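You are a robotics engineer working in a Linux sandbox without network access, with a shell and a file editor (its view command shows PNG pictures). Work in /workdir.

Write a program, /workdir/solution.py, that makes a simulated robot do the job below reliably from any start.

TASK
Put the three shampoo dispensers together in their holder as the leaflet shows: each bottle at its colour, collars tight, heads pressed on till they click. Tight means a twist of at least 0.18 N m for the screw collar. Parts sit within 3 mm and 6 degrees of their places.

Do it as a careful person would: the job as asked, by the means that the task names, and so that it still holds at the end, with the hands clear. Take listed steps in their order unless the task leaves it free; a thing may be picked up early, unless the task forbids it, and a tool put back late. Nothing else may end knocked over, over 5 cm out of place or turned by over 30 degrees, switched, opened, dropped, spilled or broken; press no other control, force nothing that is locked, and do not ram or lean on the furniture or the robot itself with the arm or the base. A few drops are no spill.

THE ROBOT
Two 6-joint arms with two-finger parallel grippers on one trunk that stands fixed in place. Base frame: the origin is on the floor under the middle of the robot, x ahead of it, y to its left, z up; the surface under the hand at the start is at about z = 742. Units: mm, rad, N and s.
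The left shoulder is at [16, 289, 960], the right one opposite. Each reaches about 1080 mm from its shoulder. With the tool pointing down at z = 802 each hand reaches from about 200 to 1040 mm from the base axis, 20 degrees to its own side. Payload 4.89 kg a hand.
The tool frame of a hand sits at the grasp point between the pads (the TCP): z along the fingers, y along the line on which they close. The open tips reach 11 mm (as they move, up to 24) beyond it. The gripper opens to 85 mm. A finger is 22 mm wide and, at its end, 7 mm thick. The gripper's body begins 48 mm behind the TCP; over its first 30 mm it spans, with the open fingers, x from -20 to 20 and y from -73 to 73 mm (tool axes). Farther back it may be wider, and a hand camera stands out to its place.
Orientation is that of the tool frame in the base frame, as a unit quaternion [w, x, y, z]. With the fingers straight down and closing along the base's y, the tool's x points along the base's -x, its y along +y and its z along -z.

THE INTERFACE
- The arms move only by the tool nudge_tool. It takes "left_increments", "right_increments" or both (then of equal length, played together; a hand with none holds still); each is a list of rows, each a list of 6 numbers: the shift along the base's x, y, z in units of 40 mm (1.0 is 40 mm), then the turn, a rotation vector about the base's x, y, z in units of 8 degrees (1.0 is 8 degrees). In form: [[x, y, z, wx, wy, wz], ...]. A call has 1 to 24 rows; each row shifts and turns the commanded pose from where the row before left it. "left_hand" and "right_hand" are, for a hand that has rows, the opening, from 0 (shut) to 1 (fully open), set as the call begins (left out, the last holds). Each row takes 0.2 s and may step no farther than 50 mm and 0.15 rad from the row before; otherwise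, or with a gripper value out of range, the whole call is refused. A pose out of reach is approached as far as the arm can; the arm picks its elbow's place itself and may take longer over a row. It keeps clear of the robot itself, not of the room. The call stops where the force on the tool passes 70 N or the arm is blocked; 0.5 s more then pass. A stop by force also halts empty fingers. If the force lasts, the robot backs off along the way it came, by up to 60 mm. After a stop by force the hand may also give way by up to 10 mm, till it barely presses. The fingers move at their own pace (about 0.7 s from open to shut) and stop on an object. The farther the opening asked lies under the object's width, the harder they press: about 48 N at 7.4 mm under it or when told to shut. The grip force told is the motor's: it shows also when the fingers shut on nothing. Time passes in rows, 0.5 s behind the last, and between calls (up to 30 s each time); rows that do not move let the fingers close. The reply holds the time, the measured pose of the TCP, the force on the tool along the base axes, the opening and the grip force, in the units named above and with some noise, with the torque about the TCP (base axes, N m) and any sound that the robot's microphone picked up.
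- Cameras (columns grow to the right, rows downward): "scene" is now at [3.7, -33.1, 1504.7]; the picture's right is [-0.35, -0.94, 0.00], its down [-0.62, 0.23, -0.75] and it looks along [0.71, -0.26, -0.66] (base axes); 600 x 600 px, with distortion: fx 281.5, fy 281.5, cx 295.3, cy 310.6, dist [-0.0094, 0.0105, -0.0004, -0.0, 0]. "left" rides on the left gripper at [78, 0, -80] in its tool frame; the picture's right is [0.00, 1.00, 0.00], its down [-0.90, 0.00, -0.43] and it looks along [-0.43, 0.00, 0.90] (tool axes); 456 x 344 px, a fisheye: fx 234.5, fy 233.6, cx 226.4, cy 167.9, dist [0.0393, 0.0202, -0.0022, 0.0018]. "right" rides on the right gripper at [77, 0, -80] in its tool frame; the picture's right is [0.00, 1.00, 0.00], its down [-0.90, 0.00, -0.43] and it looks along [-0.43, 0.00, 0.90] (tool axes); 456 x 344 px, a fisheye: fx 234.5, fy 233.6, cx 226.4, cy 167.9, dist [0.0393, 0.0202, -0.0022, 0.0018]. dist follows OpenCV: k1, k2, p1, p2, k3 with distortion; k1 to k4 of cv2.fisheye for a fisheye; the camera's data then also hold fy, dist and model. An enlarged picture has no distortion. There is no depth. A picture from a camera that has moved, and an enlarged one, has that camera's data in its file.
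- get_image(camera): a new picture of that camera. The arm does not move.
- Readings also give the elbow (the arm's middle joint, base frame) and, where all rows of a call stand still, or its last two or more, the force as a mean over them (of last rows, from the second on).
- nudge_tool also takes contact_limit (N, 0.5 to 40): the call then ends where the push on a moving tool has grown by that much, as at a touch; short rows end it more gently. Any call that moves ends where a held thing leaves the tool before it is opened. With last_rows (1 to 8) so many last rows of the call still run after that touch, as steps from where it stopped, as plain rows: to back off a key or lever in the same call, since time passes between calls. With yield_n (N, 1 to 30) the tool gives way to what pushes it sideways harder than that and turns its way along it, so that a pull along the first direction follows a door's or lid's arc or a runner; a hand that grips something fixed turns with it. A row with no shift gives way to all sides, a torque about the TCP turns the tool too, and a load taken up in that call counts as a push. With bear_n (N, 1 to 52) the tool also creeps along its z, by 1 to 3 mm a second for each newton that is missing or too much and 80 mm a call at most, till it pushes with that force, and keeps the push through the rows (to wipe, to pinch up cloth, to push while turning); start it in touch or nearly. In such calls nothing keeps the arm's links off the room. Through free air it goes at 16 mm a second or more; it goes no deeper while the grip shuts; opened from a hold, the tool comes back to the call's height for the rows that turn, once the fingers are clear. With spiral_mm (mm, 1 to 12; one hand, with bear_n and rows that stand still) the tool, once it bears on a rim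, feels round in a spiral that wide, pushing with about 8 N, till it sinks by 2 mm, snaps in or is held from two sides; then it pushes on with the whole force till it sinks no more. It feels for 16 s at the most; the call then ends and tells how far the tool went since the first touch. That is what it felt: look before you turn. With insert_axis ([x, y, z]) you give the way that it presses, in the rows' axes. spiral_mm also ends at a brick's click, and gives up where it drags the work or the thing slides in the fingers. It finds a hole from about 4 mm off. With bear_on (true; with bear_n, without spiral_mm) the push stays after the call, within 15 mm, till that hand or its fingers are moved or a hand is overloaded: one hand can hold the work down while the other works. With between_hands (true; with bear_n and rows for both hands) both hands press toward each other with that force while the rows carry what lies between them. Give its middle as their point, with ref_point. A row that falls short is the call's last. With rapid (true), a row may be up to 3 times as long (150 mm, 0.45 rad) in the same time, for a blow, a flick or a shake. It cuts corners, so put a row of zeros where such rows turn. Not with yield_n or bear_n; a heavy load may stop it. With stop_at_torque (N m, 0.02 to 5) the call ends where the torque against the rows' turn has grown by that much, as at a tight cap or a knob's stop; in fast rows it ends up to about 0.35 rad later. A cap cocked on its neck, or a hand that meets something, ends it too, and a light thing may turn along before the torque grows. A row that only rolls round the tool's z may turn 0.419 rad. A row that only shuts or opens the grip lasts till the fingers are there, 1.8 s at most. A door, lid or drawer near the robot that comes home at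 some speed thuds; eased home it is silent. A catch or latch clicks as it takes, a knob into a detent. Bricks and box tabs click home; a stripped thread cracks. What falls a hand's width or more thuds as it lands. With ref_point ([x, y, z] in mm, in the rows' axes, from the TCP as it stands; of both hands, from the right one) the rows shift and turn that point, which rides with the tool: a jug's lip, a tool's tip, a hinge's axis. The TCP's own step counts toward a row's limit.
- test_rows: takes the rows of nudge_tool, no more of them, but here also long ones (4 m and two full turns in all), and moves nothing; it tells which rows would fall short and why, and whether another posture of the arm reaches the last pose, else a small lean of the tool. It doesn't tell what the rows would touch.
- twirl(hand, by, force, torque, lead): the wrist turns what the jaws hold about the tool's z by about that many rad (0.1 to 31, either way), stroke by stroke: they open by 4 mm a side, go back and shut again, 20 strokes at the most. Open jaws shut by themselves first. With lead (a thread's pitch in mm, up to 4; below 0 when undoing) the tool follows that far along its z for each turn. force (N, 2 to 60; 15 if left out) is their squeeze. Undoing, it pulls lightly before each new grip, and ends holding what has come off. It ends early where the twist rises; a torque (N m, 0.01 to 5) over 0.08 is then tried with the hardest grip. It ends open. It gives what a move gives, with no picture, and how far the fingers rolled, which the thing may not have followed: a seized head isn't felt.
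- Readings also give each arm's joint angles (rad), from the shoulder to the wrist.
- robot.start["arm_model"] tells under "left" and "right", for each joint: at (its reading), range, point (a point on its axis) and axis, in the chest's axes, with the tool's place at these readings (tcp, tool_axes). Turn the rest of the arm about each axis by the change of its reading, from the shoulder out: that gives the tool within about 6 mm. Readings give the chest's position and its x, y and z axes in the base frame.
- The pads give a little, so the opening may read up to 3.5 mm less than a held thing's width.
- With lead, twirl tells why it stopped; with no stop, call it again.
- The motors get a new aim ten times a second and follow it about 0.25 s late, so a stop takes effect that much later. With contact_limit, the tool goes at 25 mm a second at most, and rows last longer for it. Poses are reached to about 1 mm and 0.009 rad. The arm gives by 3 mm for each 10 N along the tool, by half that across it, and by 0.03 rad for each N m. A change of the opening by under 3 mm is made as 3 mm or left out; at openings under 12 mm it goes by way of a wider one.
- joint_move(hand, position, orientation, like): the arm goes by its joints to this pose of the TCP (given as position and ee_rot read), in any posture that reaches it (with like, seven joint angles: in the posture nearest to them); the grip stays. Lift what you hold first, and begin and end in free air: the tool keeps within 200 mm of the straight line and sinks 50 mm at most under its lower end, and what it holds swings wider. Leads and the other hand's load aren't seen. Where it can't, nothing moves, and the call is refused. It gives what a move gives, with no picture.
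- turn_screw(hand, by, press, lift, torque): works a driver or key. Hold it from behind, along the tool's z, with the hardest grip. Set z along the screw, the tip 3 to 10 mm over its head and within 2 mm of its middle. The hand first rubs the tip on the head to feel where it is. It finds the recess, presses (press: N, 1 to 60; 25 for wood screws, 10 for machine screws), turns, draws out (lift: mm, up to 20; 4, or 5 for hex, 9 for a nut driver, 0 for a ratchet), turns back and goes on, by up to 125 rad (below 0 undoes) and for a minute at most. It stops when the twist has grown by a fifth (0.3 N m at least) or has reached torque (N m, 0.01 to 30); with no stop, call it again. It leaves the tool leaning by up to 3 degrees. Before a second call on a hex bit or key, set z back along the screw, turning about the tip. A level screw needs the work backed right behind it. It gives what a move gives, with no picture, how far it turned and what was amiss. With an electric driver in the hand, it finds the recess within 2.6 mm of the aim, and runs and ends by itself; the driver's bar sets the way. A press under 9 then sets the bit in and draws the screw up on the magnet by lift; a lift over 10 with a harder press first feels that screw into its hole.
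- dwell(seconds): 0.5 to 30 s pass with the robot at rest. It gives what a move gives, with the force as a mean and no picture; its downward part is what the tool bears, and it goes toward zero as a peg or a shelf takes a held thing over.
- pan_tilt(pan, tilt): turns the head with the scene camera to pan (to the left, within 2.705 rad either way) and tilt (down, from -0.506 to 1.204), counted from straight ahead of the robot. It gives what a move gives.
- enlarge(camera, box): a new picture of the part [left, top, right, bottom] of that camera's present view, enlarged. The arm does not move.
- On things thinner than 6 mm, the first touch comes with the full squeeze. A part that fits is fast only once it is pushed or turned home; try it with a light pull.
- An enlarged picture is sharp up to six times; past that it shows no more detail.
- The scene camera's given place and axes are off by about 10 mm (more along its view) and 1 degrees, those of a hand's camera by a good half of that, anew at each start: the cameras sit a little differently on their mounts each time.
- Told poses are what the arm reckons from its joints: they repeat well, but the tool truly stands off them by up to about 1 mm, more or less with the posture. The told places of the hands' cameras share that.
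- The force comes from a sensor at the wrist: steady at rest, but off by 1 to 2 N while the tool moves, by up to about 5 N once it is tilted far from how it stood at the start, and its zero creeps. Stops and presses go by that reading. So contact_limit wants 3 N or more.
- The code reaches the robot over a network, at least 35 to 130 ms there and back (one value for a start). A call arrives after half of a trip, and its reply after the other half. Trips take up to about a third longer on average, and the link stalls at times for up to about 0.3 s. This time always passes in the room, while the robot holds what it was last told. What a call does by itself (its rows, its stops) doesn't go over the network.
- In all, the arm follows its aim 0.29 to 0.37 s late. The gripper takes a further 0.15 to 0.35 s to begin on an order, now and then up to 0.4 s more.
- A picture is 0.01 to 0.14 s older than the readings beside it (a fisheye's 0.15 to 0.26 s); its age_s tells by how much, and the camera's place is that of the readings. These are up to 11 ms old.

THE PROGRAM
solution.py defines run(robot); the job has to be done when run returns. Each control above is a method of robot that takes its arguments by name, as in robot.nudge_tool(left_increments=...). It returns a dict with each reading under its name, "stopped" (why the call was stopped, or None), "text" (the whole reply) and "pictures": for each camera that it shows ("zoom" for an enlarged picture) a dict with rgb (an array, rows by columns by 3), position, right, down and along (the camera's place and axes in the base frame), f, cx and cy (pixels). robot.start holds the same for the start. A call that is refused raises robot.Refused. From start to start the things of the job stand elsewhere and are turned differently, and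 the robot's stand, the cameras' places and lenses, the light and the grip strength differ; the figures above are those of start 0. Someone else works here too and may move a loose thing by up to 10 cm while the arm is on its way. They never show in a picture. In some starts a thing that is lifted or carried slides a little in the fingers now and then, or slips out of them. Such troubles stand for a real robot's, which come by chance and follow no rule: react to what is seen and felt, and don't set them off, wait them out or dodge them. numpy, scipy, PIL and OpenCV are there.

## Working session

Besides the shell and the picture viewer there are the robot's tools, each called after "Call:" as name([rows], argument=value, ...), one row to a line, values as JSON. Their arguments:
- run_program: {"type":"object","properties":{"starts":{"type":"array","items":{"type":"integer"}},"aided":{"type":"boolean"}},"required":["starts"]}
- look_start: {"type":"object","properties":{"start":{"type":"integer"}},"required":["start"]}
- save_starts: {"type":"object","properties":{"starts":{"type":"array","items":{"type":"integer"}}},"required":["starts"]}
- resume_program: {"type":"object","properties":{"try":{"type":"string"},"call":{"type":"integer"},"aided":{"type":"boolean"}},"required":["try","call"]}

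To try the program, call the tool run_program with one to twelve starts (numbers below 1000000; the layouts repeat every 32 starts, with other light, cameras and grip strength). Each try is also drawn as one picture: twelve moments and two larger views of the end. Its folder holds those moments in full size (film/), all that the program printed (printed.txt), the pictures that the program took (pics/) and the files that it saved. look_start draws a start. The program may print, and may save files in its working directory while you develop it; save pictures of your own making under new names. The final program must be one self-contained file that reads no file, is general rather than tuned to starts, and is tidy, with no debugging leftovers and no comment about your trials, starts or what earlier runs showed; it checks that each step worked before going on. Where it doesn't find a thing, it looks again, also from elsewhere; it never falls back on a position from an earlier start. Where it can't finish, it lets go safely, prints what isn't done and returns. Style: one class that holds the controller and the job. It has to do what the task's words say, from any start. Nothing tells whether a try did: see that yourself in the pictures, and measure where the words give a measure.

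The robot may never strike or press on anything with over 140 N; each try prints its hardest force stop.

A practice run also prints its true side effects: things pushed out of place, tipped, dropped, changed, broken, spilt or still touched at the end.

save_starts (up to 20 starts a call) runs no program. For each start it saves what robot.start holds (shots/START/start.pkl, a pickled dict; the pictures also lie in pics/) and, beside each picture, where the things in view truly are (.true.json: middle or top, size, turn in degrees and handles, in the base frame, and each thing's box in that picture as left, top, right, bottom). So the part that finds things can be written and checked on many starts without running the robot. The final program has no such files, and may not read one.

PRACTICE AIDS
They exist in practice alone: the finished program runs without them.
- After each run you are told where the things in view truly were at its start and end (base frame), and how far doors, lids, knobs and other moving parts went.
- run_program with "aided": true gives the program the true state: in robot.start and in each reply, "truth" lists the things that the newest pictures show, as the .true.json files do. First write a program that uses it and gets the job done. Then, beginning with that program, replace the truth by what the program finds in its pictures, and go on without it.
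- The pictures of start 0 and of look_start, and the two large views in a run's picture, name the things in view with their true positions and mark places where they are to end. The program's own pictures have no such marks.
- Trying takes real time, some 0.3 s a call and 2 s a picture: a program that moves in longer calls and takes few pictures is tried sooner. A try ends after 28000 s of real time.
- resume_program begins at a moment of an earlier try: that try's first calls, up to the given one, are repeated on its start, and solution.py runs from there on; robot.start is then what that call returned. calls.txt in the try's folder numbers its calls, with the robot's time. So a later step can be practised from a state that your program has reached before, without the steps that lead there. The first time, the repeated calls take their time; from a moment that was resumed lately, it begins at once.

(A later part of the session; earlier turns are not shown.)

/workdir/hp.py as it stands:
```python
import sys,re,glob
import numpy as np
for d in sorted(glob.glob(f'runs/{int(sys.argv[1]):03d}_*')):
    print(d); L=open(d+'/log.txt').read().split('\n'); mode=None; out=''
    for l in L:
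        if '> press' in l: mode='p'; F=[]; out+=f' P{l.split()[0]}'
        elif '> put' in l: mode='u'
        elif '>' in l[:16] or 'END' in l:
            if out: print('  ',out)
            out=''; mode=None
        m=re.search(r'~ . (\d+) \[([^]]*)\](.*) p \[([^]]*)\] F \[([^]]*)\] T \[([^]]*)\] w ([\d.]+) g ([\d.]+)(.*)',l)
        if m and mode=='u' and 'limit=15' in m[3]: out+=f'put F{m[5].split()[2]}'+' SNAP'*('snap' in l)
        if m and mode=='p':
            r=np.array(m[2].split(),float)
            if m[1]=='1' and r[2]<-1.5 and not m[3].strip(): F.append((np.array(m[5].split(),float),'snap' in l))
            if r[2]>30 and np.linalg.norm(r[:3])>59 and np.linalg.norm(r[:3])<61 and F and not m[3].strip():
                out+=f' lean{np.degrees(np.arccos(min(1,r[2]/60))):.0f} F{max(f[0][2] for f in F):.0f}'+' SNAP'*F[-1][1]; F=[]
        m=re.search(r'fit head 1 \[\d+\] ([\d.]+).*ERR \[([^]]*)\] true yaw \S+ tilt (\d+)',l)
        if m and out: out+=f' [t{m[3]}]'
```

Call:
run_program(starts=[35,38,39,41,43,48,51,53,56,57,61,63], aided=true)

```text
start 35: the program ran to its end; ended at 825 s after 424 calls; force stops 0; side effects: none; picture: runs/022_start35/film.png
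truly, at the start (base frame, mm): bottle holder middle [773.0, -178.0, 769.0], turned 92.0 degrees; pink pump bottle middle [678.0, -416.0, 815.0], turned 89.0 degrees; dip pump middle [749.0, 45.0, 825.0], turned 80.0 degrees; blue pump bottle middle [713.0, -530.0, 815.0], turned 78.0 degrees; dip pump middle [762.0, 119.0, 825.0], turned 80.0 degrees; yellow pump bottle middle [832.0, -436.0, 815.0], turned 94.0 degrees; dip pump middle [776.0, 192.0, 825.0], turned 80.0 degrees; screw collar middle [833.0, 30.0, 762.0], turned -100.0 degrees; pump head middle [917.0, 14.0, 764.0], turned 80.0 degrees; screw collar middle [846.0, 103.0, 762.0], turned -100.0 degrees; pump head middle [930.0, 88.0, 764.0], turned 80.0 degrees; screw collar middle [860.0, 177.0, 762.0], turned -100.0 degrees; pump head middle [944.0, 162.0, 764.0], turned 80.0 degrees; bottle tray middle [758.0, -479.0, 756.0], turned 85.0 degrees; dispenser leaflet middle [524.0, -132.0, 882.0], turned 81.0 degrees; pump tray middle [841.0, 104.0, 779.0], turned 80.0 degrees
truly, at the end (base frame, mm): bottle holder middle [773.0, -178.0, 769.0], turned 92.0 degrees; pink pump bottle middle [776.0, -260.0, 821.0], turned 91.0 degrees; dip pump middle [770.0, -96.0, 843.0], turned 80.0 degrees; blue pump bottle middle [773.0, -178.0, 821.0], turned 90.0 degrees; dip pump middle [774.0, -178.0, 843.0], turned 81.0 degrees; yellow pump bottle middle [770.0, -96.0, 821.0], turned 91.0 degrees; dip pump middle [776.0, -260.0, 843.0], turned 82.0 degrees; screw collar middle [776.0, -260.0, 879.0], turned -91.0 degrees; pump head middle [784.0, -178.0, 913.0], turned 93.0 degrees; screw collar middle [773.0, -178.0, 879.0], turned -109.0 degrees; pump head middle [781.0, -96.0, 913.0], turned 91.0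 degrees; screw collar middle [770.0, -96.0, 879.0], turned -111.0 degrees; pump head middle [787.0, -260.0, 913.0], turned 92.0 degrees
Trying again: a bottle met something 26 mm over its place.

start 38: the program ran to its end; ended at 885 s after 456 calls; force stops 0; side effects: none; picture: runs/022_start38/film.png
truly, at the start (base frame, mm): bottle holder middle [795.0, -23.0, 755.0], turned 114.0 degrees; pink pump bottle middle [792.0, -260.0, 801.0], turned 105.0 degrees; dip pump middle [695.0, 185.0, 811.0], turned 99.0 degrees; blue pump bottle middle [858.0, -360.0, 801.0], turned 94.0 degrees; dip pump middle [683.0, 259.0, 811.0], turned 99.0 degrees; yellow pump bottle middle [945.0, -235.0, 801.0], turned 110.0 degrees; dip pump middle [671.0, 333.0, 811.0], turned 99.0 degrees; screw collar middle [779.0, 199.0, 748.0], turned -81.0 degrees; pump head middle [864.0, 213.0, 750.0], turned 99.0 degrees; screw collar middle [767.0, 273.0, 748.0], turned -81.0 degrees; pump head middle [852.0, 287.0, 750.0], turned 99.0 degrees; screw collar middle [755.0, 347.0, 748.0], turned -81.0 degrees; pump head middle [839.0, 361.0, 750.0], turned 99.0 degrees; dispenser leaflet middle [548.0, -70.0, 868.0], turned 100.0 degrees; bottle tray middle [887.0, -298.0, 742.0], turned 101.0 degrees; pump tray middle [762.0, 272.0, 764.0], turned 99.0 degrees
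truly, at the end (base frame, mm): bottle holder middle [795.0, -23.0, 755.0], turned 114.0 degrees; pink pump bottle middle [828.0, -98.0, 807.0], turned 112.0 degrees; dip pump middle [828.0, -98.0, 829.0], turned 91.0 degrees; blue pump bottle middle [795.0, -23.0, 807.0], turned 112.0 degrees; dip pump middle [762.0, 52.0, 829.0], turned 89.0 degrees; yellow pump bottle middle [762.0, 52.0, 807.0], turned 112.0 degrees; dip pump middle [796.0, -23.0, 829.0], turned 93.0 degrees; screw collar middle [795.0, -23.0, 865.0], turned -99.0 degrees; pump head middle [838.0, -93.0, 900.0], turned 114.0 degrees; screw collar middle [762.0, 52.0, 865.0], turned -100.0 degrees; pump head middle [806.0, -18.0, 900.0], turned 114.0 degrees; screw collar middle [828.0, -98.0, 865.0], turned -98.0 degrees; pump head middle [772.0, 56.0, 899.0], turned 113.0 degrees
Trying again: the fingers did not close properly on a collar.
Trying again: a collar is not where it was.

start 39: the program ran to its end; ended at 860 s after 438 calls; force stops 0; side effects: none; picture: runs/022_start39/film.png
truly, at the start (base frame, mm): bottle holder middle [817.0, -14.0, 759.0], turned 102.0 degrees; pink pump bottle middle [797.0, -257.0, 805.0], turned 106.0 degrees; dip pump middle [717.0, 175.0, 815.0], turned 102.0 degrees; blue pump bottle middle [865.0, -355.0, 805.0], turned 95.0 degrees; dip pump middle [701.0, 248.0, 815.0], turned 102.0 degrees; yellow pump bottle middle [949.0, -228.0, 805.0], turned 111.0 degrees; dip pump middle [686.0, 321.0, 815.0], turned 102.0 degrees; screw collar middle [800.0, 192.0, 752.0], turned -78.0 degrees; pump head middle [884.0, 210.0, 754.0], turned 102.0 degrees; screw collar middle [784.0, 266.0, 752.0], turned -78.0 degrees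; pump head middle [868.0, 284.0, 754.0], turned 102.0 degrees; screw collar middle [769.0, 339.0, 752.0], turned -78.0 degrees; pump head middle [853.0, 357.0, 754.0], turned 102.0 degrees; dispenser leaflet middle [559.0, -48.0, 872.0], turned 99.0 degrees; pump tray middle [779.0, 265.0, 768.0], turned 102.0 degrees
truly, at the end (base frame, mm): bottle holder middle [817.0, -14.0, 759.0], turned 102.0 degrees; pink pump bottle middle [834.0, -95.0, 811.0], turned 100.0 degrees; dip pump middle [800.0, 66.0, 833.0], turned 100.0 degrees; blue pump bottle middle [817.0, -14.0, 811.0], turned 100.0 degrees; dip pump middle [817.0, -14.0, 833.0], turned 96.0 degrees; yellow pump bottle middle [800.0, 66.0, 811.0], turned 100.0 degrees; dip pump middle [834.0, -94.0, 833.0], turned 99.0 degrees; screw collar middle [817.0, -14.0, 869.0], turned -93.0 degrees; pump head middle [844.0, -92.0, 903.0], turned 102.0 degrees; screw collar middle [800.0, 66.0, 869.0], turned -93.0 degrees; pump head middle [811.0, 68.0, 905.0], turned 101.0 degrees; screw collar middle [834.0, -95.0, 869.0], turned -93.0 degrees; pump head middle [828.0, -12.0, 903.0], turned 102.0 degrees

start 41: the program ran to its end; ended at 898 s after 510 calls; force stops 0; side effects: none; picture: runs/022_start41/film.png
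truly, at the start (base frame, mm): bottle holder middle [881.0, -6.0, 769.0], turned -98.0 degrees; pink pump bottle middle [1028.0, 208.0, 815.0], turned -101.0 degrees; dip pump middle [923.0, -231.0, 825.0], turned -103.0 degrees; blue pump bottle middle [1013.0, 326.0, 815.0], turned -112.0 degrees; dip pump middle [906.0, -304.0, 825.0], turned -103.0 degrees; yellow pump bottle middle [880.0, 253.0, 815.0], turned -96.0 degrees; dip pump middle [890.0, -377.0, 825.0], turned -103.0 degrees; screw collar middle [840.0, -212.0, 762.0], turned 77.0 degrees; pump head middle [756.0, -193.0, 764.0], turned -103.0 degrees; screw collar middle [823.0, -285.0, 762.0], turned 77.0 degrees; pump head middle [740.0, -267.0, 764.0], turned -103.0 degrees; screw collar middle [807.0, -358.0, 762.0], turned 77.0 degrees; pump head middle [723.0, -340.0, 764.0], turned -103.0 degrees; pump tray middle [828.0, -286.0, 778.0], turned -103.0 degrees
truly, at the end (base frame, mm): bottle holder middle [881.0, -6.0, 769.0], turned -98.0 degrees; pink pump bottle middle [893.0, 75.0, 821.0], turned -100.0 degrees; blue pump bottle middle [881.0, -6.0, 821.0], turned -99.0 degrees; dip pump middle [893.0, 75.0, 843.0], turned -97.0 degrees; yellow pump bottle middle [870.0, -88.0, 821.0], turned -99.0 degrees; dip pump middle [881.0, -6.0, 843.0], turned -95.0 degrees; screw collar middle [881.0, -6.0, 879.0], turned 62.0 degrees; pump head middle [860.0, -86.0, 912.0], turned -98.0 degrees; screw collar middle [870.0, -88.0, 879.0], turned 73.0 degrees; pump head middle [882.0, 77.0, 913.0], turned -98.0 degrees; screw collar middle [893.0, 75.0, 879.0], turned 79.0 degrees; pump head middle [870.0, -6.0, 913.0], turned -95.0 degrees

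start 43: the program ran to its end; ended at 970 s after 542 calls; force stops 0; side effects: none; picture: runs/022_start43/film.png
truly, at the start (base frame, mm): bottle holder middle [864.0, 29.0, 767.0], turned -93.0 degrees; pink pump bottle middle [946.0, 271.0, 813.0], turned -89.0 degrees; dip pump middle [938.0, -197.0, 823.0], turned -94.0 degrees; blue pump bottle middle [907.0, 383.0, 813.0], turned -100.0 degrees; dip pump middle [933.0, -272.0, 823.0], turned -94.0 degrees; yellow pump bottle middle [791.0, 285.0, 813.0], turned -84.0 degrees; dip pump middle [928.0, -347.0, 823.0], turned -94.0 degrees; screw collar middle [853.0, -192.0, 760.0], turned 86.0 degrees; pump head middle [767.0, -186.0, 762.0], turned -94.0 degrees; screw collar middle [848.0, -266.0, 760.0], turned 86.0 degrees; pump head middle [762.0, -261.0, 762.0], turned -94.0 degrees; screw collar middle [843.0, -341.0, 760.0], turned 86.0 degrees; pump head middle [757.0, -336.0, 762.0], turned -94.0 degrees; pump tray middle [853.0, -267.0, 777.0], turned -94.0 degrees
truly, at the end (base frame, mm): bottle holder middle [864.0, 29.0, 767.0], turned -93.0 degrees; pink pump bottle middle [869.0, 112.0, 819.0], turned -94.0 degrees; dip pump middle [865.0, 29.0, 841.0], turned -100.0 degrees; blue pump bottle middle [865.0, 30.0, 819.0], turned -94.0 degrees; dip pump middle [869.0, 112.0, 841.0], turned -99.0 degrees; yellow pump bottle middle [861.0, -53.0, 819.0], turned -93.0 degrees; dip pump middle [861.0, -52.0, 841.0], turned -100.0 degrees; screw collar middle [861.0, -53.0, 877.0], turned 73.0 degrees; pump head middle [858.0, 112.0, 911.0], turned -93.0 degrees; screw collar middle [865.0, 30.0, 877.0], turned 70.0 degrees; pump head middle [854.0, 30.0, 911.0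], turned -92.0 degrees; screw collar middle [869.0, 112.0, 877.0], turned 74.0 degrees; pump head middle [850.0, -52.0, 911.0], turned -93.0 degrees
Trying again: a collar is not on its bottle any more.
Trying again: a head is not where it was.

start 48: the program ran to its end; ended at 976 s after 497 calls; force stops 0; side effects: none; picture: runs/022_start48/film.png
truly, at the start (base frame, mm): bottle holder middle [852.0, 2.0, 767.0], turned -102.0 degrees; pink pump bottle middle [889.0, 286.0, 813.0], turned -74.0 degrees; dip pump middle [890.0, -214.0, 823.0], turned -88.0 degrees; blue pump bottle middle [822.0, 384.0, 813.0], turned -85.0 degrees; dip pump middle [893.0, -289.0, 823.0], turned -88.0 degrees; yellow pump bottle middle [736.0, 259.0, 813.0], turned -69.0 degrees; dip pump middle [897.0, -364.0, 823.0], turned -88.0 degrees; screw collar middle [805.0, -218.0, 760.0], turned 92.0 degrees; pump head middle [720.0, -222.0, 762.0], turned -88.0 degrees; screw collar middle [809.0, -293.0, 760.0], turned 92.0 degrees; pump head middle [723.0, -297.0, 762.0], turned -88.0 degrees; screw collar middle [812.0, -368.0, 760.0], turned 92.0 degrees; pump head middle [726.0, -372.0, 762.0], turned -88.0 degrees; pump tray middle [814.0, -293.0, 776.0], turned -88.0 degrees; bottle tray middle [794.0, 322.0, 754.0], turned -78.0 degrees
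truly, at the end (base frame, mm): bottle holder middle [852.0, 2.0, 767.0], turned -102.0 degrees; pink pump bottle middle [868.0, 82.0, 819.0], turned -103.0 degrees; dip pump middle [852.0, 2.0, 841.0], turned -85.0 degrees; blue pump bottle middle [852.0, 2.0, 819.0], turned -103.0 degrees; dip pump middle [868.0, 83.0, 841.0], turned -84.0 degrees; yellow pump bottle middle [835.0, -78.0, 819.0], turned -103.0 degrees; dip pump middle [835.0, -78.0, 841.0], turned -85.0 degrees; screw collar middle [835.0, -78.0, 877.0], turned 86.0 degrees; pump head middle [858.0, 85.0, 911.0], turned -102.0 degrees; screw collar middle [852.0, 2.0, 877.0], turned 86.0 degrees; pump head middle [841.0, 5.0, 911.0], turned -102.0 degrees; screw collar middle [868.0, 82.0, 877.0], turned 86.0 degrees; pump head middle [824.0, -76.0, 911.0], turned -101.0 degrees
Trying again: a bottle slipped out of the fingers.

start 51: the program ran to its end; ended at 844 s after 447 calls; force stops 0; side effects: none; picture: runs/022_start51/film.png
truly, at the start (base frame, mm): bottle holder middle [831.0, -14.0, 767.0], turned -101.0 degrees; pink pump bottle middle [910.0, 250.0, 813.0], turned -83.0 degrees; dip pump middle [890.0, -232.0, 823.0], turned -93.0 degrees; blue pump bottle middle [861.0, 358.0, 813.0], turned -94.0 degrees; dip pump middle [886.0, -307.0, 823.0], turned -93.0 degrees; yellow pump bottle middle [755.0, 249.0, 813.0], turned -78.0 degrees; dip pump middle [882.0, -382.0, 823.0], turned -93.0 degrees; screw collar middle [805.0, -228.0, 760.0], turned 87.0 degrees; pump head middle [720.0, -223.0, 762.0], turned -93.0 degrees; screw collar middle [801.0, -303.0, 760.0], turned 87.0 degrees; pump head middle [716.0, -298.0, 762.0], turned -93.0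 degrees; screw collar middle [797.0, -378.0, 760.0], turned 87.0 degrees; pump head middle [712.0, -373.0, 762.0], turned -93.0 degrees; pump tray middle [806.0, -303.0, 776.0], turned -93.0 degrees
truly, at the end (base frame, mm): bottle holder middle [831.0, -14.0, 767.0], turned -101.0 degrees; pink pump bottle middle [847.0, 67.0, 819.0], turned -103.0 degrees; dip pump middle [847.0, 67.0, 841.0], turned -92.0 degrees; blue pump bottle middle [831.0, -14.0, 819.0], turned -102.0 degrees; dip pump middle [815.0, -94.0, 841.0], turned -90.0 degrees; yellow pump bottle middle [815.0, -94.0, 819.0], turned -103.0 degrees; dip pump middle [831.0, -14.0, 841.0], turned -90.0 degrees; screw collar middle [815.0, -94.0, 877.0], turned 79.0 degrees; pump head middle [821.0, -12.0, 910.0], turned -101.0 degrees; screw collar middle [831.0, -14.0, 877.0], turned 81.0 degrees; pump head middle [805.0, -92.0, 911.0], turned -101.0 degrees; screw collar middle [847.0, 67.0, 877.0], turned 80.0 degrees; pump head middle [836.0, 69.0, 911.0], turned -101.0 degrees

start 53: the program ran to its end; ended at 991 s after 542 calls; force stops 0; side effects: none; picture: runs/022_start53/film.png
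truly, at the start (base frame, mm): bottle holder middle [800.0, -116.0, 753.0], turned 103.0 degrees; pink pump bottle middle [722.0, -382.0, 799.0], turned 91.0 degrees; dip pump middle [751.0, 95.0, 809.0], turned 87.0 degrees; blue pump bottle middle [762.0, -494.0, 799.0], turned 80.0 degrees; dip pump middle [755.0, 170.0, 809.0], turned 87.0 degrees; yellow pump bottle middle [877.0, -394.0, 799.0], turned 96.0 degrees; dip pump middle [760.0, 245.0, 809.0], turned 87.0 degrees; screw collar middle [836.0, 90.0, 746.0], turned -93.0 degrees; pump head middle [921.0, 85.0, 748.0], turned 87.0 degrees; screw collar middle [840.0, 165.0, 746.0], turned -93.0 degrees; pump head middle [926.0, 160.0, 748.0], turned 87.0 degrees; screw collar middle [845.0, 240.0, 746.0], turned -93.0 degrees; pump head middle [930.0, 235.0, 748.0], turned 87.0 degrees; dispenser leaflet middle [557.0, -109.0, 866.0], turned 87.0 degrees; pump tray middle [835.0, 165.0, 762.0], turned 87.0 degrees
truly, at the end (base frame, mm): bottle holder middle [800.0, -116.0, 753.0], turned 103.0 degrees; pink pump bottle middle [818.0, -196.0, 805.0], turned 100.0 degrees; dip pump middle [800.0, -116.0, 827.0], turned 83.0 degrees; blue pump bottle middle [800.0, -116.0, 805.0], turned 101.0 degrees; dip pump middle [818.0, -196.0, 827.0], turned 83.0 degrees; yellow pump bottle middle [782.0, -36.0, 805.0], turned 103.0 degrees; dip pump middle [782.0, -36.0, 827.0], turned 87.0 degrees; screw collar middle [782.0, -36.0, 863.0], turned -104.0 degrees; pump head middle [811.0, -113.0, 897.0], turned 103.0 degrees; screw collar middle [801.0, -116.0, 863.0], turned -105.0 degrees; pump head middle [829.0, -193.0, 899.0], turned 104.0 degrees; screw collar middle [818.0, -196.0, 863.0], turned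 -114.0 degrees; pump head middle [792.0, -34.0, 897.0], turned 103.0 degrees
Trying again: the views of the holder do not agree.
Trying again: a head is not where it was.

start 56: the program ran to its end; ended at 1015 s after 558 calls; force stops 0; side effects: none; picture: runs/022_start56/film.png
truly, at the start (base frame, mm): bottle holder middle [839.0, -79.0, 752.0], turned 89.0 degrees; pink pump bottle middle [801.0, -340.0, 798.0], turned 97.0 degrees; dip pump middle [767.0, 129.0, 808.0], turned 92.0 degrees; blue pump bottle middle [851.0, -448.0, 798.0], turned 86.0 degrees; dip pump middle [764.0, 204.0, 808.0], turned 92.0 degrees; yellow pump bottle middle [956.0, -338.0, 798.0], turned 102.0 degrees; dip pump middle [761.0, 279.0, 808.0], turned 92.0 degrees; screw collar middle [852.0, 133.0, 745.0], turned -88.0 degrees; pump head middle [938.0, 136.0, 747.0], turned 92.0 degrees; screw collar middle [849.0, 208.0, 745.0], turned -88.0 degrees; pump head middle [934.0, 211.0, 747.0], turned 92.0 degrees; screw collar middle [846.0, 283.0, 745.0], turned -88.0 degrees; pump head middle [931.0, 286.0, 747.0], turned 92.0 degrees; dispenser leaflet middle [581.0, -73.0, 865.0], turned 91.0 degrees; pump tray middle [844.0, 208.0, 762.0], turned 92.0 degrees; bottle tray middle [888.0, -391.0, 739.0], turned 93.0 degrees
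truly, at the end (base frame, mm): bottle holder middle [839.0, -79.0, 752.0], turned 89.0 degrees; pink pump bottle middle [838.0, -161.0, 804.0], turned 88.0 degrees; dip pump middle [841.0, 3.0, 826.0], turned 91.0 degrees; blue pump bottle middle [839.0, -79.0, 804.0], turned 87.0 degrees; dip pump middle [839.0, -79.0, 826.0], turned 99.0 degrees; yellow pump bottle middle [841.0, 3.0, 804.0], turned 87.0 degrees; dip pump middle [838.0, -161.0, 826.0], turned 88.0 degrees; screw collar middle [838.0, -161.0, 862.0], turned -103.0 degrees; pump head middle [852.0, 3.0, 897.0], turned 90.0 degrees; screw collar middle [841.0, 3.0, 862.0], turned -99.0 degrees; pump head middle [849.0, -161.0, 896.0], turned 89.0 degrees; screw collar middle [839.0, -79.0, 862.0], turned -100.0 degrees; pump head middle [850.0, -80.0, 896.0], turned 88.0 degrees
truly, parts that move: pink ribbon drawer slides from 0 (shut) to 117 (open) mm: 0 at the start, 0 to 0 on the way, 0 at the end
Trying again: the views of the holder do not agree.
Trying again: a bottle is not to be seen.
Trying again: a bottle is not to be seen.

start 57: the program ran to its end; ended at 931 s after 518 calls; force stops 0; side effects: none; picture: runs/022_start57/film.png
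truly, at the start (base frame, mm): bottle holder middle [850.0, -34.0, 762.0], turned 109.0 degrees; pink pump bottle middle [857.0, -321.0, 808.0], turned 110.0 degrees; dip pump middle [783.0, 171.0, 818.0], turned 96.0 degrees; blue pump bottle middle [931.0, -414.0, 808.0], turned 99.0 degrees; dip pump middle [776.0, 246.0, 818.0], turned 96.0 degrees; yellow pump bottle middle [1007.0, -282.0, 808.0], turned 115.0 degrees; dip pump middle [768.0, 320.0, 818.0], turned 96.0 degrees; screw collar middle [868.0, 179.0, 755.0], turned -84.0 degrees; pump head middle [953.0, 188.0, 757.0], turned 96.0 degrees; screw collar middle [860.0, 254.0, 755.0], turned -84.0 degrees; pump head middle [946.0, 263.0, 757.0], turned 96.0 degrees; screw collar middle [853.0, 329.0, 755.0], turned -84.0 degrees; pump head middle [938.0, 337.0, 757.0], turned 96.0 degrees; dispenser leaflet middle [624.0, -61.0, 875.0], turned 96.0 degrees; pump tray middle [855.0, 254.0, 772.0], turned 96.0 degrees; pink ribbon drawer middle [423.0, -617.0, 1040.0], slid to 0.0 (shut 0.0, open 117.0)
truly, at the end (base frame, mm): bottle holder middle [850.0, -34.0, 762.0], turned 109.0 degrees; pink pump bottle middle [878.0, -112.0, 814.0], turned 109.0 degrees; dip pump middle [851.0, -34.0, 836.0], turned 99.0 degrees; blue pump bottle middle [850.0, -34.0, 814.0], turned 108.0 degrees; dip pump middle [878.0, -112.0, 836.0], turned 100.0 degrees; yellow pump bottle middle [823.0, 43.0, 814.0], turned 108.0 degrees; dip pump middle [823.0, 43.0, 836.0], turned 97.0 degrees; screw collar middle [823.0, 43.0, 872.0], turned -93.0 degrees; pump head middle [861.0, -31.0, 906.0], turned 108.0 degrees; screw collar middle [850.0, -34.0, 872.0], turned -92.0 degrees; pump head middle [888.0, -108.0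, 906.0], turned 110.0 degrees; screw collar middle [878.0, -112.0, 872.0], turned -89.0 degrees; pump head middle [833.0, 47.0, 906.0], turned 110.0 degrees
truly, parts that move: pink ribbon drawer slides from 0 (shut) to 117 (open) mm: 0 at the start, 0 to 0 on the way, 0 at the end

start 61: the program ran to its end; ended at 1001 s after 560 calls; force stops 0; side effects: none; picture: runs/022_start61/film.png
truly, at the start (base frame, mm): bottle holder middle [865.0, -65.0, 759.0], turned 96.0 degrees; pink pump bottle middle [797.0, -296.0, 805.0], turned 98.0 degrees; dip pump middle [731.0, 151.0, 815.0], turned 94.0 degrees; blue pump bottle middle [849.0, -403.0, 805.0], turned 87.0 degrees; dip pump middle [726.0, 226.0, 815.0], turned 94.0 degrees; yellow pump bottle middle [952.0, -291.0, 805.0], turned 103.0 degrees; dip pump middle [720.0, 301.0, 815.0], turned 94.0 degrees; screw collar middle [816.0, 158.0, 752.0], turned -86.0 degrees; pump head middle [902.0, 164.0, 754.0], turned 94.0 degrees; screw collar middle [810.0, 232.0, 752.0], turned -86.0 degrees; pump head middle [896.0, 239.0, 754.0], turned 94.0 degrees; screw collar middle [805.0, 307.0, 752.0], turned -86.0 degrees; pump head middle [890.0, 314.0, 754.0], turned 94.0 degrees; dispenser leaflet middle [566.0, -105.0, 872.0], turned 95.0 degrees; bottle tray middle [886.0, -346.0, 746.0], turned 94.0 degrees; pump tray middle [805.0, 232.0, 768.0], turned 94.0 degrees
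truly, at the end (base frame, mm): bottle holder middle [865.0, -65.0, 759.0], turned 96.0 degrees; pink pump bottle middle [874.0, -147.0, 811.0], turned 95.0 degrees; dip pump middle [866.0, -66.0, 833.0], turned 94.0 degrees; blue pump bottle middle [866.0, -65.0, 811.0], turned 95.0 degrees; dip pump middle [874.0, -147.0, 833.0], turned 94.0 degrees; yellow pump bottle middle [857.0, 17.0, 811.0], turned 94.0 degrees; dip pump middle [858.0, 17.0, 833.0], turned 95.0 degrees; screw collar middle [857.0, 17.0, 869.0], turned -91.0 degrees; pump head middle [876.0, -64.0, 903.0], turned 95.0 degrees; screw collar middle [866.0, -65.0, 869.0], turned -89.0 degrees; pump head middle [884.0, -145.0, 903.0], turned 96.0 degrees; screw collar middle [874.0, -147.0, 869.0], turned -89.0 degrees; pump head middle [869.0, 18.0, 903.0], turned 94.0 degrees
Trying again: the fingers did not close properly on a head.
Trying again: a head is not where it was.

start 63: the program ran to its end; ended at 986 s after 554 calls; force stops 0; side effects: none; picture: runs/022_start63/film.png
truly, at the start (base frame, mm): bottle holder middle [887.0, 37.0, 756.0], turned -99.0 degrees; pink pump bottle middle [935.0, 273.0, 802.0], turned -95.0 degrees; dip pump middle [921.0, -189.0, 812.0], turned -95.0 degrees; blue pump bottle middle [907.0, 389.0, 802.0], turned -106.0 degrees; dip pump middle [914.0, -263.0, 812.0], turned -95.0 degrees; yellow pump bottle middle [782.0, 302.0, 802.0], turned -90.0 degrees; dip pump middle [907.0, -338.0, 812.0], turned -95.0 degrees; screw collar middle [836.0, -181.0, 749.0], turned 85.0 degrees; pump head middle [751.0, -172.0, 751.0], turned -95.0 degrees; screw collar middle [829.0, -255.0, 749.0], turned 85.0 degrees; pump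 head middle [744.0, -247.0, 751.0], turned -95.0 degrees; screw collar middle [822.0, -330.0, 749.0], turned 85.0 degrees; pump head middle [737.0, -322.0, 751.0], turned -95.0 degrees; bottle tray middle [859.0, 340.0, 743.0], turned -99.0 degrees; pump tray middle [834.0, -256.0, 766.0], turned -95.0 degrees
truly, at the end (base frame, mm): bottle holder middle [887.0, 37.0, 756.0], turned -99.0 degrees; pink pump bottle middle [900.0, 119.0, 808.0], turned -101.0 degrees; dip pump middle [888.0, 38.0, 830.0], turned -90.0 degrees; blue pump bottle middle [887.0, 38.0, 808.0], turned -100.0 degrees; dip pump middle [900.0, 119.0, 830.0], turned -92.0 degrees; yellow pump bottle middle [874.0, -44.0, 808.0], turned -100.0 degrees; dip pump middle [875.0, -43.0, 830.0], turned -84.0 degrees; screw collar middle [887.0, 38.0, 866.0], turned 80.0 degrees; pump head middle [889.0, 121.0, 900.0], turned -99.0 degrees; screw collar middle [874.0, -44.0, 866.0], turned 81.0 degrees; pump head middle [877.0, 39.0, 900.0], turned -99.0 degrees; screw collar middle [900.0, 119.0, 866.0], turned 80.0 degrees; pump head middle [864.0, -42.0, 900.0], turned -99.0 degrees
```

```bash
cd /workdir && ls runs/022_start35; ./tr 22; python hp.py 22
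```

```text
calls.txt
film
film.png
log.txt
pics
printed.txt
solution.py
state61.pkl
views.pkl
35: 61 a bottle met something 26 mm over its place;424 END [1201s cpu 83];
38: 146 the fingers did not close properly on a collar;150 a collar is not where it was;456 END [1243s cpu 89];
39: 438 END [1191s cpu 85];
41: 510 END [1261s cpu 92];
43: 236 a collar is not on its bottle any more;468 a head is not where it was;542 END [1413s cpu 94];
48: 88 a bottle slipped out of the fingers;497 END [1316s cpu 96];
51: 447 END [1158s cpu 84];
53: 27 the views of the holder do not agree;492 a head is not where it was;542 END [1406s cpu 99];
56: 27 the views of the holder do not agree;79 a bottle is not to be seen;558 END [1410s cpu 104];
57: 518 END [1305s cpu 95];
61: 435 the fingers did not close properly on a head;439 a head is not where it was;560 END [1417s cpu 99];
63: 554 END [1377s cpu 101];
runs/022_start35
   put F11.3 [t0] P327 [t0] lean25 F26 SNAP [t0]
   put F10.8 [t0] P363 [t0] lean25 F21 SNAP [t2]
   put F11.1 [t0] P397 [t0] lean11 F26 SNAP [t1]
runs/022_start38
   put F11. [t0] P369 [t0] lean11 F19 SNAP [t1]
   put F9.8 [t1] P401 [t1] lean0 F17 SNAP [t0]
   put F10.8 [t1] P432 [t1] lean0 F21 SNAP [t1]
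runs/022_start39
   put F10.6 [t0] P350 [t0] lean12 F22 SNAP [t1]
   put F11.8 [t1] P384 [t1] lean12 F20 SNAP [t1]
   put F11.6 [t1] P416 [t1] lean0 F15 SNAP [t1]
runs/022_start41
   put F11. [t2] P414 [t2] lean12 F23 SNAP [t1]
   put F11.2 [t0] P448 [t0] lean25 F21 SNAP [t1]
   put F11.3 [t0] P481 [t0] lean12 F33 SNAP [t1]
runs/022_start43
   put F10.2 [t1] P418 [t1] lean12 F21 SNAP [t1]
   put F11.3 [t0] P451 [t0] lean25 F18 SNAP [t0]
    P470 [t0] lean25 F56 [t1]
   put F11.4 [t1] P513 [t1] lean12 F34 SNAP [t1]
runs/022_start48
   put F9.7 [t1] P393 [t1] lean12 F19 SNAP [t0]
   put F10.1 [t0] P427 [t0] lean12 F14 SNAP [t3]
   put F11. [t1] P474 [t1] lean0 F16 SNAP [t0]
runs/022_start51
   put F11.5 [t0] P357 [t0] lean12 F20 SNAP [t0]
   put F13. [t1] P389 [t1] lean12 F26 SNAP [t1]
   put F11. [t0] P423 [t0] lean0 F22 SNAP [t0]
runs/022_start53
   put F11.9 [t0] P442 [t0] lean25 F17 SNAP [t2]
   put F12.3 [t0] P472 [t0] lean12 F23 SNAP [t0]
   put F2.5 [t1] P514 [t1] lean0 F27 SNAP [t0]
runs/022_start56
   put F10.7 [t1] P464 [t1] lean25 F30 SNAP [t1]
   put F10.6 [t0] P501 [t0] lean12 F16 SNAP [t1]
   put F10.5 [t0] P533 [t0] lean12 F15 SNAP [t1]
runs/022_start57
   put F8.8 [t1] P418 [t1] lean25 F31 SNAP [t3]
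   put F9.3 [t1] P456 [t1] lean12 F20 SNAP [t1]
   put F10.3 [t0] P489 [t0] lean0 F25 SNAP [t1]
runs/022_start61
   put F11.8 [t0] P458 [t0] lean12 F20 SNAP [t1]
   put F12.5 [t0] P491 [t0] lean25 F34 SNAP [t1]
   put F12. [t1] P530 [t1] lean25 F33 SNAP [t2]
runs/022_start63
   put F11.7 [t1] P461 [t1] lean25 F22 SNAP [t0]
   put F10.9 [t1] P495 [t1] lean25 F27 SNAP [t1]
   put F9. [t1] P531 [t1] lean12 F16 SNAP [t1]
```

```bash
cd /workdir && W=190 ./lg 22 43 462 473; echo ...; W=190 ./lg 22 43 492 500;  echo; W=190 ./lg 22 43 226 246
```

```text
 462 859 ~ r 1 [-0.1 -0 -2 0 0 0] p [867.4 111.2 954.2] F [-1.3 -1.8 15.3] T [0.16, -0.16, 0.06] w 0.0 g 39.5 
 463 860 ~ r 1 [-0.2 -0.2 -2 0 0 0] p [867.3 110.7 953.6] F [-1.9 -1.9 18.4] T [0.22, -0.15, 0.08] w 0.0 g 38.9 
 464 861 ~ r 1 [-0.1 0.1 -2 0 0 0] p [867.4 111.3 949] F [-1.2 -1.7 14.4] T [0.18, -0.18, 0.08] w 0.0 g 38.7 !! heard: snap
 465 863 ~ r 4 [0 0 20 0 0 0] p [867 110.7 959] F [-0.2 -1.9 -0.8] T [0.25, -0.13, 0.07] w 0.0 g 39.4 
 466 864 ~ r 1 [0 0 0 0 0 0] _hand=0 p [867 110.7 958.8] F [-0.3 -1.9 -0.8] T [0.27, -0.13, 0.08] w 0.0 g 39.1 
 467 866 ~ r 7 [-24.8 -6.7 54.2 0 0 0] p [842.2 104.3 1012.3] F [-0.5 -2 -1.1] T [0.28, -0.14, 0.08] w 0.0 g 39.6 
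 468 866 fit head 1 [468] 0.34 share 1.00 moved [0 0 0] [0 0 0] [869.5 111.6 917.5] yaw 177.4 tilt 0.3 ERR [2 0.1 6.6] true yaw -93.0 tilt 0
 468 866 !! TROUBLE a head is not where it was
 468 866 > hunt head [1253s cpu 84]
 469 871 ~ r 23 [10.3 -57.6 11.8 47.6 48.2 -106.5] _hand=85 p [852.4 47 1024] F [0.5 0.1 1] T [-0.04, 0.01, 0.0] w 85.2 g 0.0 
 470 871 fit head 1 [470] 0.77 share 1.00 moved [-0.6 0.4 -0.4] [0.3 -0.6 -0.1] [869 112 911.2] yaw 177.1 tilt 0.7 ERR [1.5 0.5 0.1] true yaw -93.0 tilt 0
 470 871 > press head [1257s cpu 84]
 471 874 ~ r 4 [2.7 41.1 -21.4 -0.2 0.3 -15.1] _hand=0 p [855 88.3 1002.7] F [0.7 -0.8 0.9] T [0.06, 0.04, 0.03] w 0.0 g 39.2 
 472 874 fit holder 12 [472] 0.73 share 0.29 moved [-0.4 -0.2 -0.1] [0 0 -0.1] [865.5 29.9 767.7] yaw -93.0 tilt 0.0 ERR [1.5 0.9 0.7] true yaw -93.0 tilt 0
 472 874 fit bottle 4 [472] 0.63 share 0.28 moved [0.1 -0.1 -0] [0 0 1] [869.9 111.4 819.6] yaw -4.3 tilt 0.0 ERR [1.9 0.4 0.6] true yaw -95.0 tilt 0
 472 874 fit head 1 [472] 0.87 share 0.85 moved [0.3 -0.1 -0.2] [0.5 -0.3 -0.3] [869.1 111.6 910.9] yaw 177.6 tilt 1.3 ERR [1.6 0 -0.3] true yaw -93.0 tilt 0
 473 878 ~ r 4 [12.9 21.2 -50.9 0.3 -0.2 0] contact_limit=8 p [867.8 108.8 951.9] F [0.1 -1 1] T [0.07, -0.01, 0.03] w 0.0 g 39.7 
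...
 492 895 ~ r 1 [-0 -0 -2 0 0 0] p [867.6 109.2 947.9] F [-3.4 -1.5 50.5] T [0.1, 0.04, 0.04] w 0.0 g 38.9 
 493 896 ~ r 1 [-0 0 -2 0 0 0] p [867.6 109.2 947.9] F [-4 -1.9 53.4] T [0.12, 0.07, 0.03] w 0.0 g 38.6 
 494 897 ~ r 1 [-0.1 -0 -2 0 0 0] p [867.7 109.2 947.8] F [-3.9 -1.2 56.2] T [0.11, 0.15, 0.07] w 0.0 g 38.3 
 495 899 ~ r 8 [0 0 42 0 0 0] p [867.7 110 951.1] F [0.3 0 0.2] T [0.0, 0.01, 0.01] w 0.0 g 39.4 
 496 900 ~ r 1 [0 0 0 0 0 0] _hand=0 p [867.9 110.1 951.4] F [0.4 -0.2 0.4] T [0.0, -0.02, -0.01] w 0.0 g 39.3 
 497 902 ~ r 7 [-12.5 -22.2 54.3 0 0 0] p [855.8 87.7 1006] F [0 -0.6 0.4] T [0.06, 0.01, 0.02] w 0.0 g 39.5 
 498 902 fit head 1 [498] 0.81 share 0.85 moved [0.3 0.3 -0.2] [0.3 0.5 -0.1] [869.4 111.8 910.7] yaw 177.5 tilt 1.2 ERR [0.9 0.3 -0.4] true yaw -93.0 tilt 1
 498 902 > install [1320s cpu 86]
 498 902 > pick head [1320s cpu 86]
 499 907 ~ r 17 [-100.8 -418.5 -165.4 -48.9 -14 93.1] _hand=39 p [754.8 -331.5 840.3] F [-0.8 -1.2 -0.5] T [0.07, -0.11, 0.03] w 38.9 g 0.0 
 500 907 fit head 1 [500] 0.89 share 1.00 moved [0.1 -0.7 -0.3] [0 0 -0.1] [769.5 -336.4 762.7] yaw 176.0 tilt 0.1 ERR [2 0.3 0.7] true yaw -94.0 tilt 0

 226 432 ~ r 13 [-6 8.5 -0.8 0 0 -93] stop_at_torque=0.35 p [863 114.2 897.7] F [-0.8 -4.5 0.6] T [0.06, -0.43, 0.2] w 36.4 g 18.5 
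 227 433 ~ r 1 [0 0 0 0 0 0] _hand=40 p [863.1 114.6 897.2] F [-0.8 -2.9 -1.1] T [0.19, -0.27, 0.15] w 40.8 g 0.1 
 228 434 ~ r 1 [0 0 0 0 0 0] _hand=28 p [863.1 114.6 897.3] F [-1 -2.1 -1.8] T [0.24, -0.28, 0.17] w 36.4 g 37.4 
 229 436 ~ r 3 [0.1 0.2 -0 0 0 -2] p [863.1 114.6 897.4] F [-1.6 -2.9 -1.9] T [0.14, -0.24, 0.17] w 36.4 g 37.4 
 230 437 ~ r 3 [0.1 0.2 -0 0 0 -2] p [863.1 114.7 897.3] F [-1.1 -2.4 -1.6] T [0.21, -0.31, 0.23] w 36.4 g 37.3 
 231 438 ~ r 3 [0.1 0.2 -0 0 0 -2] p [863.2 114.8 897.3] F [-1.3 -1.9 -2] T [0.15, -0.32, 0.2] w 36.4 g 37.0 
 232 439 ~ r 3 [0.1 0.2 -0 0 0 -2] p [863.3 115 897.3] F [-1.6 -3 -1.7] T [0.27, -0.32, 0.26] w 36.4 g 36.3 
 233 441 ~ r 3 [0.1 0.2 -0 0 0 -2] p [863.2 115.3 897.2] F [-1.6 -2.5 -1.8] T [0.22, -0.28, 0.24] w 36.4 g 37.1 
 234 442 ~ r 1 [0 0 0 0 0 0] _hand=48 p [863.3 116.1 897] F [-1.5 -2.5 -1.8] T [0.2, -0.32, 0.19] w 48.4 g 0.1 
 235 444 ~ r 8 [4.7 -9.7 0.9 0 0 102.8] rapid=1 p [867.9 105.7 897.4] F [0.6 0.6 1.4] T [-0.11, 0.11, 0.09] w 48.4 g 0.0 
 236 444 fit holder 8 [236] 0.68 share 0.00 moved [-0.2 0.1 -0.5] [-0 0 -0] [864.9 29.9 767.7] yaw -92.9 tilt 0.0 ERR [0.9 0.9 0.7] true yaw -93.0 tilt 0
 236 444 fit bottle 3 [236] 0.83 share 0.10 moved [-0 -1.3 0] [0 0 -1] [869.3 112 819.5] yaw -4.9 tilt 0.0 ERR [0.3 1 0.5] true yaw -94.0 tilt 0
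 236 444 fit bottle 1 [236] 0.48 share 0.10 moved [0 0 0] [0 0 0] [869.3 112 819.5] yaw -4.9 tilt 0.0 ERR [0.3 1 0.5] true yaw -94.0 tilt 0
 236 444 fit collar 1 [236] 0.00 share 0.00 moved [0 0 0] [0 0 0] [869.3 112 877.5] yaw -4.3 tilt 0.0 ERR [0.3 1 0.5] true yaw 119.0 tilt 0
 236 444 !! TROUBLE a collar is not on its bottle any more
 236 444 > hunt collar [604s cpu 50]
 237 446 ~ r 1 [0 0 0 0 0 0] _hand=48 p [867.9 105.7 897.5] F [1.4 0.2 1.7] T [-0.11, 0.16, 0.13] w 48.4 g 0.0 
 238 448 ~ r 7 [-2.8 -34.7 48.8 0 0 0] p [865.6 71 945.9] F [1.2 0.4 1.4] T [-0.15, 0.2, 0.14] w 48.4 g 0.1 
 239 452 ~ r 16 [-63.3 40.6 78.2 -55 -48.6 79.3] _hand=85 p [801.7 112.7 1024.5] F [-0.4 -1.7 -1.6] T [0.23, -0.16, 0.1] w 85.2 g 0.1 
 240 452 fit collar 1 [240] 0.56 share 0.88 moved [0.3 -0.6 -5.6] [0 -0 0] [869.3 111.3 881] yaw 177.1 tilt 0.0 ERR [0.3 0.3 4] true yaw 119.0 tilt 0
 240 452 fit collar 1 [240] 0.29 share 0.87 moved [0 0 0] [0 0 0] [864.6 29.6 886.7] yaw 177.1 tilt 0.0 ERR [-4.4 -81.4 9.7] true yaw 119.0 tilt 0
 240 452 fit collar 1 [240] 0.00 share 0.00 moved [0 0 0] [0 0 0] [860.4 -52.3 886.7] yaw 177.1 tilt 0.0 ERR [-8.6 -163.3 9.7] true yaw 119.0 tilt 0
 240 452 detect collar [240] .31 .20 .18 none
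 241 455 ~ r 5 [-72.7 -1.1 -37 0.1 -19.5 0.2] _hand=85 p [728.9 111.2 987.8] F [-1.4 -2.8 -1.3] T [0.26, -0.21, 0.23] w 85.2 g 0.1 
 242 455 fit collar 1 [242] 0.76 share 0.79 moved [0.5 -0.9 -7.3] [-0 -0 0] [869.4 111.1 879.3] yaw 177.1 tilt 0.0 ERR [0.4 0.1 2.3] true yaw 119.0 tilt 0
 242 455 > tighten collar [613s cpu 51]
 243 460 ~ r 21 [123.9 -25.7 -34.5 76.9 51.1 -96.9] _hand=48 p [852.3 85.5 953.4] F [0.1 -0.5 0.2] T [0.09, 0.01, 0.03] w 48.4 g 0.1 
 244 460 fit holder 8 [244] 0.65 share 0.20 moved [0.2 -0.2 0.1] [-0 0 -0.1] [865.2 29.7 767.7] yaw -93.0 tilt 0.0 ERR [1.2 0.7 0.7] true yaw -93.0 tilt 0
 244 460 fit bottle 3 [244] 0.67 share 0.44 moved [-0.2 -0.4 0] [0 -0 0.7] [869.5 111.4 819.6] yaw -4.3 tilt 0.0 ERR [0.5 0.4 0.6] true yaw -94.0 tilt 0
 244 460 fit bottle 1 [244] 0.88 share 0.44 moved [0 0.1 0] [-0 -0 0.1] [869.6 111.5 819.6] yaw -4.2 tilt 0.0 ERR [0.6 0.5 0.6] true yaw -94.0 tilt 0
 244 460 fit collar 1 [244] 0.72 share 0.81 moved [-0 0 -1.4] [-0 -0 0] [869.6 111.5 878] yaw 177.7 tilt 0.0 ERR [0.6 0.5 1] true yaw 119.0 tilt 0
 245 465 ~ r 4 [14.5 21.6 -55.8 0.2 -0.2 0.4] contact_limit=8 p [867.2 106.7 897.3] F [0.2 -0.4 0.7] T [0.02, 0.01, 0.02] w 48.4 g 0.0 
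 246 466 ~ r 1 [1.3 -0.4 0.1 0 0 15] rapid=1 p [867.9 106.4 897.5] F [0.7 0.1 1] T [-0.06, 0.07, 0.04] w 48.4 g 0.1 
```

```bash
cd /workdir && cat vt.py; ls runs/022_start43/pics | head -3; W=190 ./lg 22 53 442 460
```

```text
import pickle,sys,time,json
from sol import *
np.set_printoptions(precision=2,suppress=True,linewidth=200)
def V():
    return Assembler(Record(start=pickle.load(open('/workdir/shots/0/start.pkl','rb'))))
def mkview(v,o):
    h=o['hand']
    if h!='scene': v.reading.update({h+'_position':o['pos'],h+'_ee_rot':Rotation.from_matrix(o['R']).as_quat(scalar_first=True),h+'_gripper_width':o['w']})
    w=v.make_view(h,o['pic'],o.get('aim')); w.rgb=o['pic']['rgb']; return w
def thing(t):
    n=t['name']
    sh={'bottle holder':HOLDER,'dip pump':PUMP,'screw collar':COLLAR,'pump head':HEAD,'bottle tray':TRAY,'pump tray':TRAY,'dispenser leaflet':LEAFLET}.get(n,BOTTLE if n.endswith('pump bottle') else None)
    if not sh: return None
    T=pose([*t['centre'][:2],t['foot_top_z'][0]],(0,0,t['yaw']))
    if sh is HEAD: T=T@spun(-90)@pose((-10.5,0,0))
    return Assembler.new(sh,n.split()[0] if sh is BOTTLE else 'white' if sh.name in('pump','head') else 'black',T)
def draw(v,w,things,k=2):
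    im=cv2.resize(w.rgb[:,:,::-1],None,fx=k,fy=k,interpolation=cv2.INTER_CUBIC)
    for t in things:
        if t.pose is None: continue
        P,A,L,sh=v.seen_edges([t],w)
        if not len(P): continue
        off,sure,_=v.match(w,P,A,0.2)
        for u,s in zip((v.project(w,P)+.5)*k-.5,sure): cv2.circle(im,(int(u[0]*16),int(u[1]*16)),12,(0,255,0) if s>.5 else (0,0,255),-1,cv2.LINE_AA,4)
    return im
def mont(ims,cols,name='v/m.png'):
    ims=list(ims)
    while len(ims)%cols: ims.append(ims[0]*0)
    cv2.imwrite(name,np.vstack([np.hstack(ims[i:i+cols]) for i in range(0,len(ims),cols)]))

import glob,os,sol
def restore(st,v=None):
    v=v or V(); v.reading.update(st['reading']); v.table=st['table']; v.mount_error=dict(st['err'])
    fixed=[v.holder,v.leaflet,*v.trays,*v.parts]
    for t,(n,c,P,stack,fallen) in zip(fixed,st['things']): t.pose,t.stack,t.fallen=P,stack,fallen
    v.fixtures=[v.new(getattr(sol,n),at=P) for n,c,P,_,_ in st['things'][len(fixed):]]
    if st.get('held'): h,i,g=st['held']; v.held=Record(hand=h,part=v.parts[i],grip=g)
    v.active=st.get('active')
    return v
def state(d,n): return restore(pickle.load(open(f'{d}/state{n}.pkl','rb')))
def views(d):
    f=open(d+'/views.pkl','rb'); out={}; pics=sorted(glob.glob(d+'/pics/*zoom.png'),key=lambda p:int(os.path.basename(p).split('_')[0]))
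    for p in pics:
        try: o=pickle.load(f)
        except EOFError: break
        o['path']=p; out[o['n']]=o
    return out
def at(d,n):
    o=views(d)[n]; v=restore(o); o['pic']['rgb']=cv2.imread(o['path'])[:,:,::-1].copy()
    w=v.make_view(o['hand'],o['pic'],o['aim']); w.rgb=o['pic']['rgb']; w.truth=o['truth']; return v,w
000_left.json
000_left.png
000_right.json
 442 814 fit head 1 [442] 0.83 share 1.00 moved [-0.8 0.7 0.1] [0.1 -0.4 1] [817.9 -195.5 901.8] yaw 13.4 tilt 0.4 ERR [-0.8 -0 -0.1] true yaw 103.0 tilt 0
 442 814 > press head [1142s cpu 82]
 443 817 ~ l 6 [18.1 12.6 30.4 2.5 9.8 -28.4] _hand=0 p [793.8 -182.4 993.6] F [-0.3 0.4 1.1] T [-0.11, 0.02, -0.03] w 0.0 g 37.1 
 444 817 fit holder 11 [444] 0.76 share 0.23 moved [0.2 -0.2 -0.1] [-0 0 0] [800.8 -115.8 752.2] yaw 102.5 tilt 0.0 ERR [0.8 0.2 -0.8] true yaw 103.0 tilt 0
 444 817 fit bottle 4 [444] 0.74 share 0.41 moved [-0.1 0.1 0] [-0 0 0.5] [818.6 -196.1 804] yaw 10.6 tilt 0.0 ERR [0.6 -0.1 -1] true yaw 100.0 tilt 0
 444 817 fit head 1 [444] 0.82 share 1.00 moved [-0.3 0.5 0.2] [0.3 -0.1 -0.5] [818.6 -195.8 901.9] yaw 13.5 tilt 0.3 ERR [-0.2 -0.3 -0] true yaw 103.0 tilt 0
 445 821 ~ l 4 [22.9 -12.4 -50.7 0.1 0.1 0.1] contact_limit=8 p [817.3 -194.6 942.2] F [-0.3 0.6 1] T [-0.12, -0.01, -0.03] w 0.0 g 37.0 
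 446 822 ~ l 1 [-0.3 -0 -2 0 0 0] p [816.4 -194.6 940.3] F [-0.3 0.8 1.5] T [-0.13, 0.02, -0.04] w 0.0 g 36.6 
 447 823 ~ l 1 [0.1 -0 -2 0 0 0] p [817 -195 939.2] F [-0.6 0.6 3.2] T [-0.12, 0.0, -0.02] w 0.0 g 36.1 
 448 824 ~ l 1 [-0.2 0.2 -2 0 0 0] p [816.5 -194.6 939.3] F [0.3 0.6 6.1] T [-0.14, 0.01, -0.04] w 0.0 g 35.9 
 449 824 ~ l 1 [0.1 0 -2 0 0 0] p [816.8 -194.7 939.2] F [-0.1 0.8 8.9] T [-0.15, -0.01, -0.04] w 0.0 g 35.7 
 450 825 ~ l 1 [-0.1 0.1 -2 0 0 0] p [816.9 -194.7 939.2] F [0 1 10.1] T [-0.11, 0.0, -0.03] w 0.0 g 36.2 
 451 826 ~ l 1 [-0.2 0.1 -2 0 0 0] p [816.7 -194.7 938.9] F [-0.7 1.4 13.5] T [-0.13, 0.04, -0.05] w 0.0 g 35.8 
 452 827 ~ l 1 [-0.1 0.1 -2 0 0 0] p [815.8 -193.8 937.8] F [-1.7 1.4 16.7] T [-0.09, 0.04, -0.02] w 0.0 g 35.8 
 453 828 ~ l 1 [0.4 -0.4 -2 0 0 0] p [816.4 -194.6 935.1] F [-0.6 1.2 14.9] T [-0.15, 0.01, -0.05] w 0.0 g 36.3 !! heard: snap
 454 829 ~ l 3 [0 0 16 0 0 0] p [816.4 -194.3 942.2] F [-0.5 0.7 0.7] T [-0.13, -0.06, -0.04] w 0.0 g 36.9 
 455 830 ~ l 1 [0 0 0 0 0 0] _hand=0 p [816.4 -194.4 942.4] F [-0.4 0.7 0.6] T [-0.17, -0.06, -0.06] w 0.0 g 36.6 
 456 832 ~ l 6 [-22.1 12.8 54.3 0 0 0] p [794.4 -181.2 997] F [-0.3 0.9 0.9] T [-0.14, 0.02, -0.07] w 0.0 g 37.4 
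 457 832 fit head 1 [457] 0.84 share 1.00 moved [-0.3 0.2 -4.2] [-1.1 -1.6 -0.1] [818.3 -195.6 897.8] yaw 13.3 tilt 1.9 ERR [-0.5 -0.2 -0.9] true yaw 103.0 tilt 2
 457 832 > install [1169s cpu 84]
 457 832 > pick head [1169s cpu 84]
 458 836 ~ l 12 [102.3 271.5 -172.1 5.6 11.9 10.4] _hand=39 p [897 90.3 824.6] F [0.4 0.9 0.8] T [-0.1, 0.03, -0.02] w 38.9 g 0.1 
 459 836 fit head 1 [459] 0.86 share 1.00 moved [-0.2 0.3 0.2] [0 0 1.3] [910.8 85.4 747.5] yaw -3.4 tilt 0.0 ERR [0.3 -0.2 -0.5] true yaw 87.0 tilt 0
 460 837 ~ l 1 [1.3 -0.7 -9.3 -0 -0.2 1.5] p [898.1 89.7 815.4] F [0 0.6 1.4] T [-0.12, 0.01, -0.03] w 38.9 g 0.0 
```

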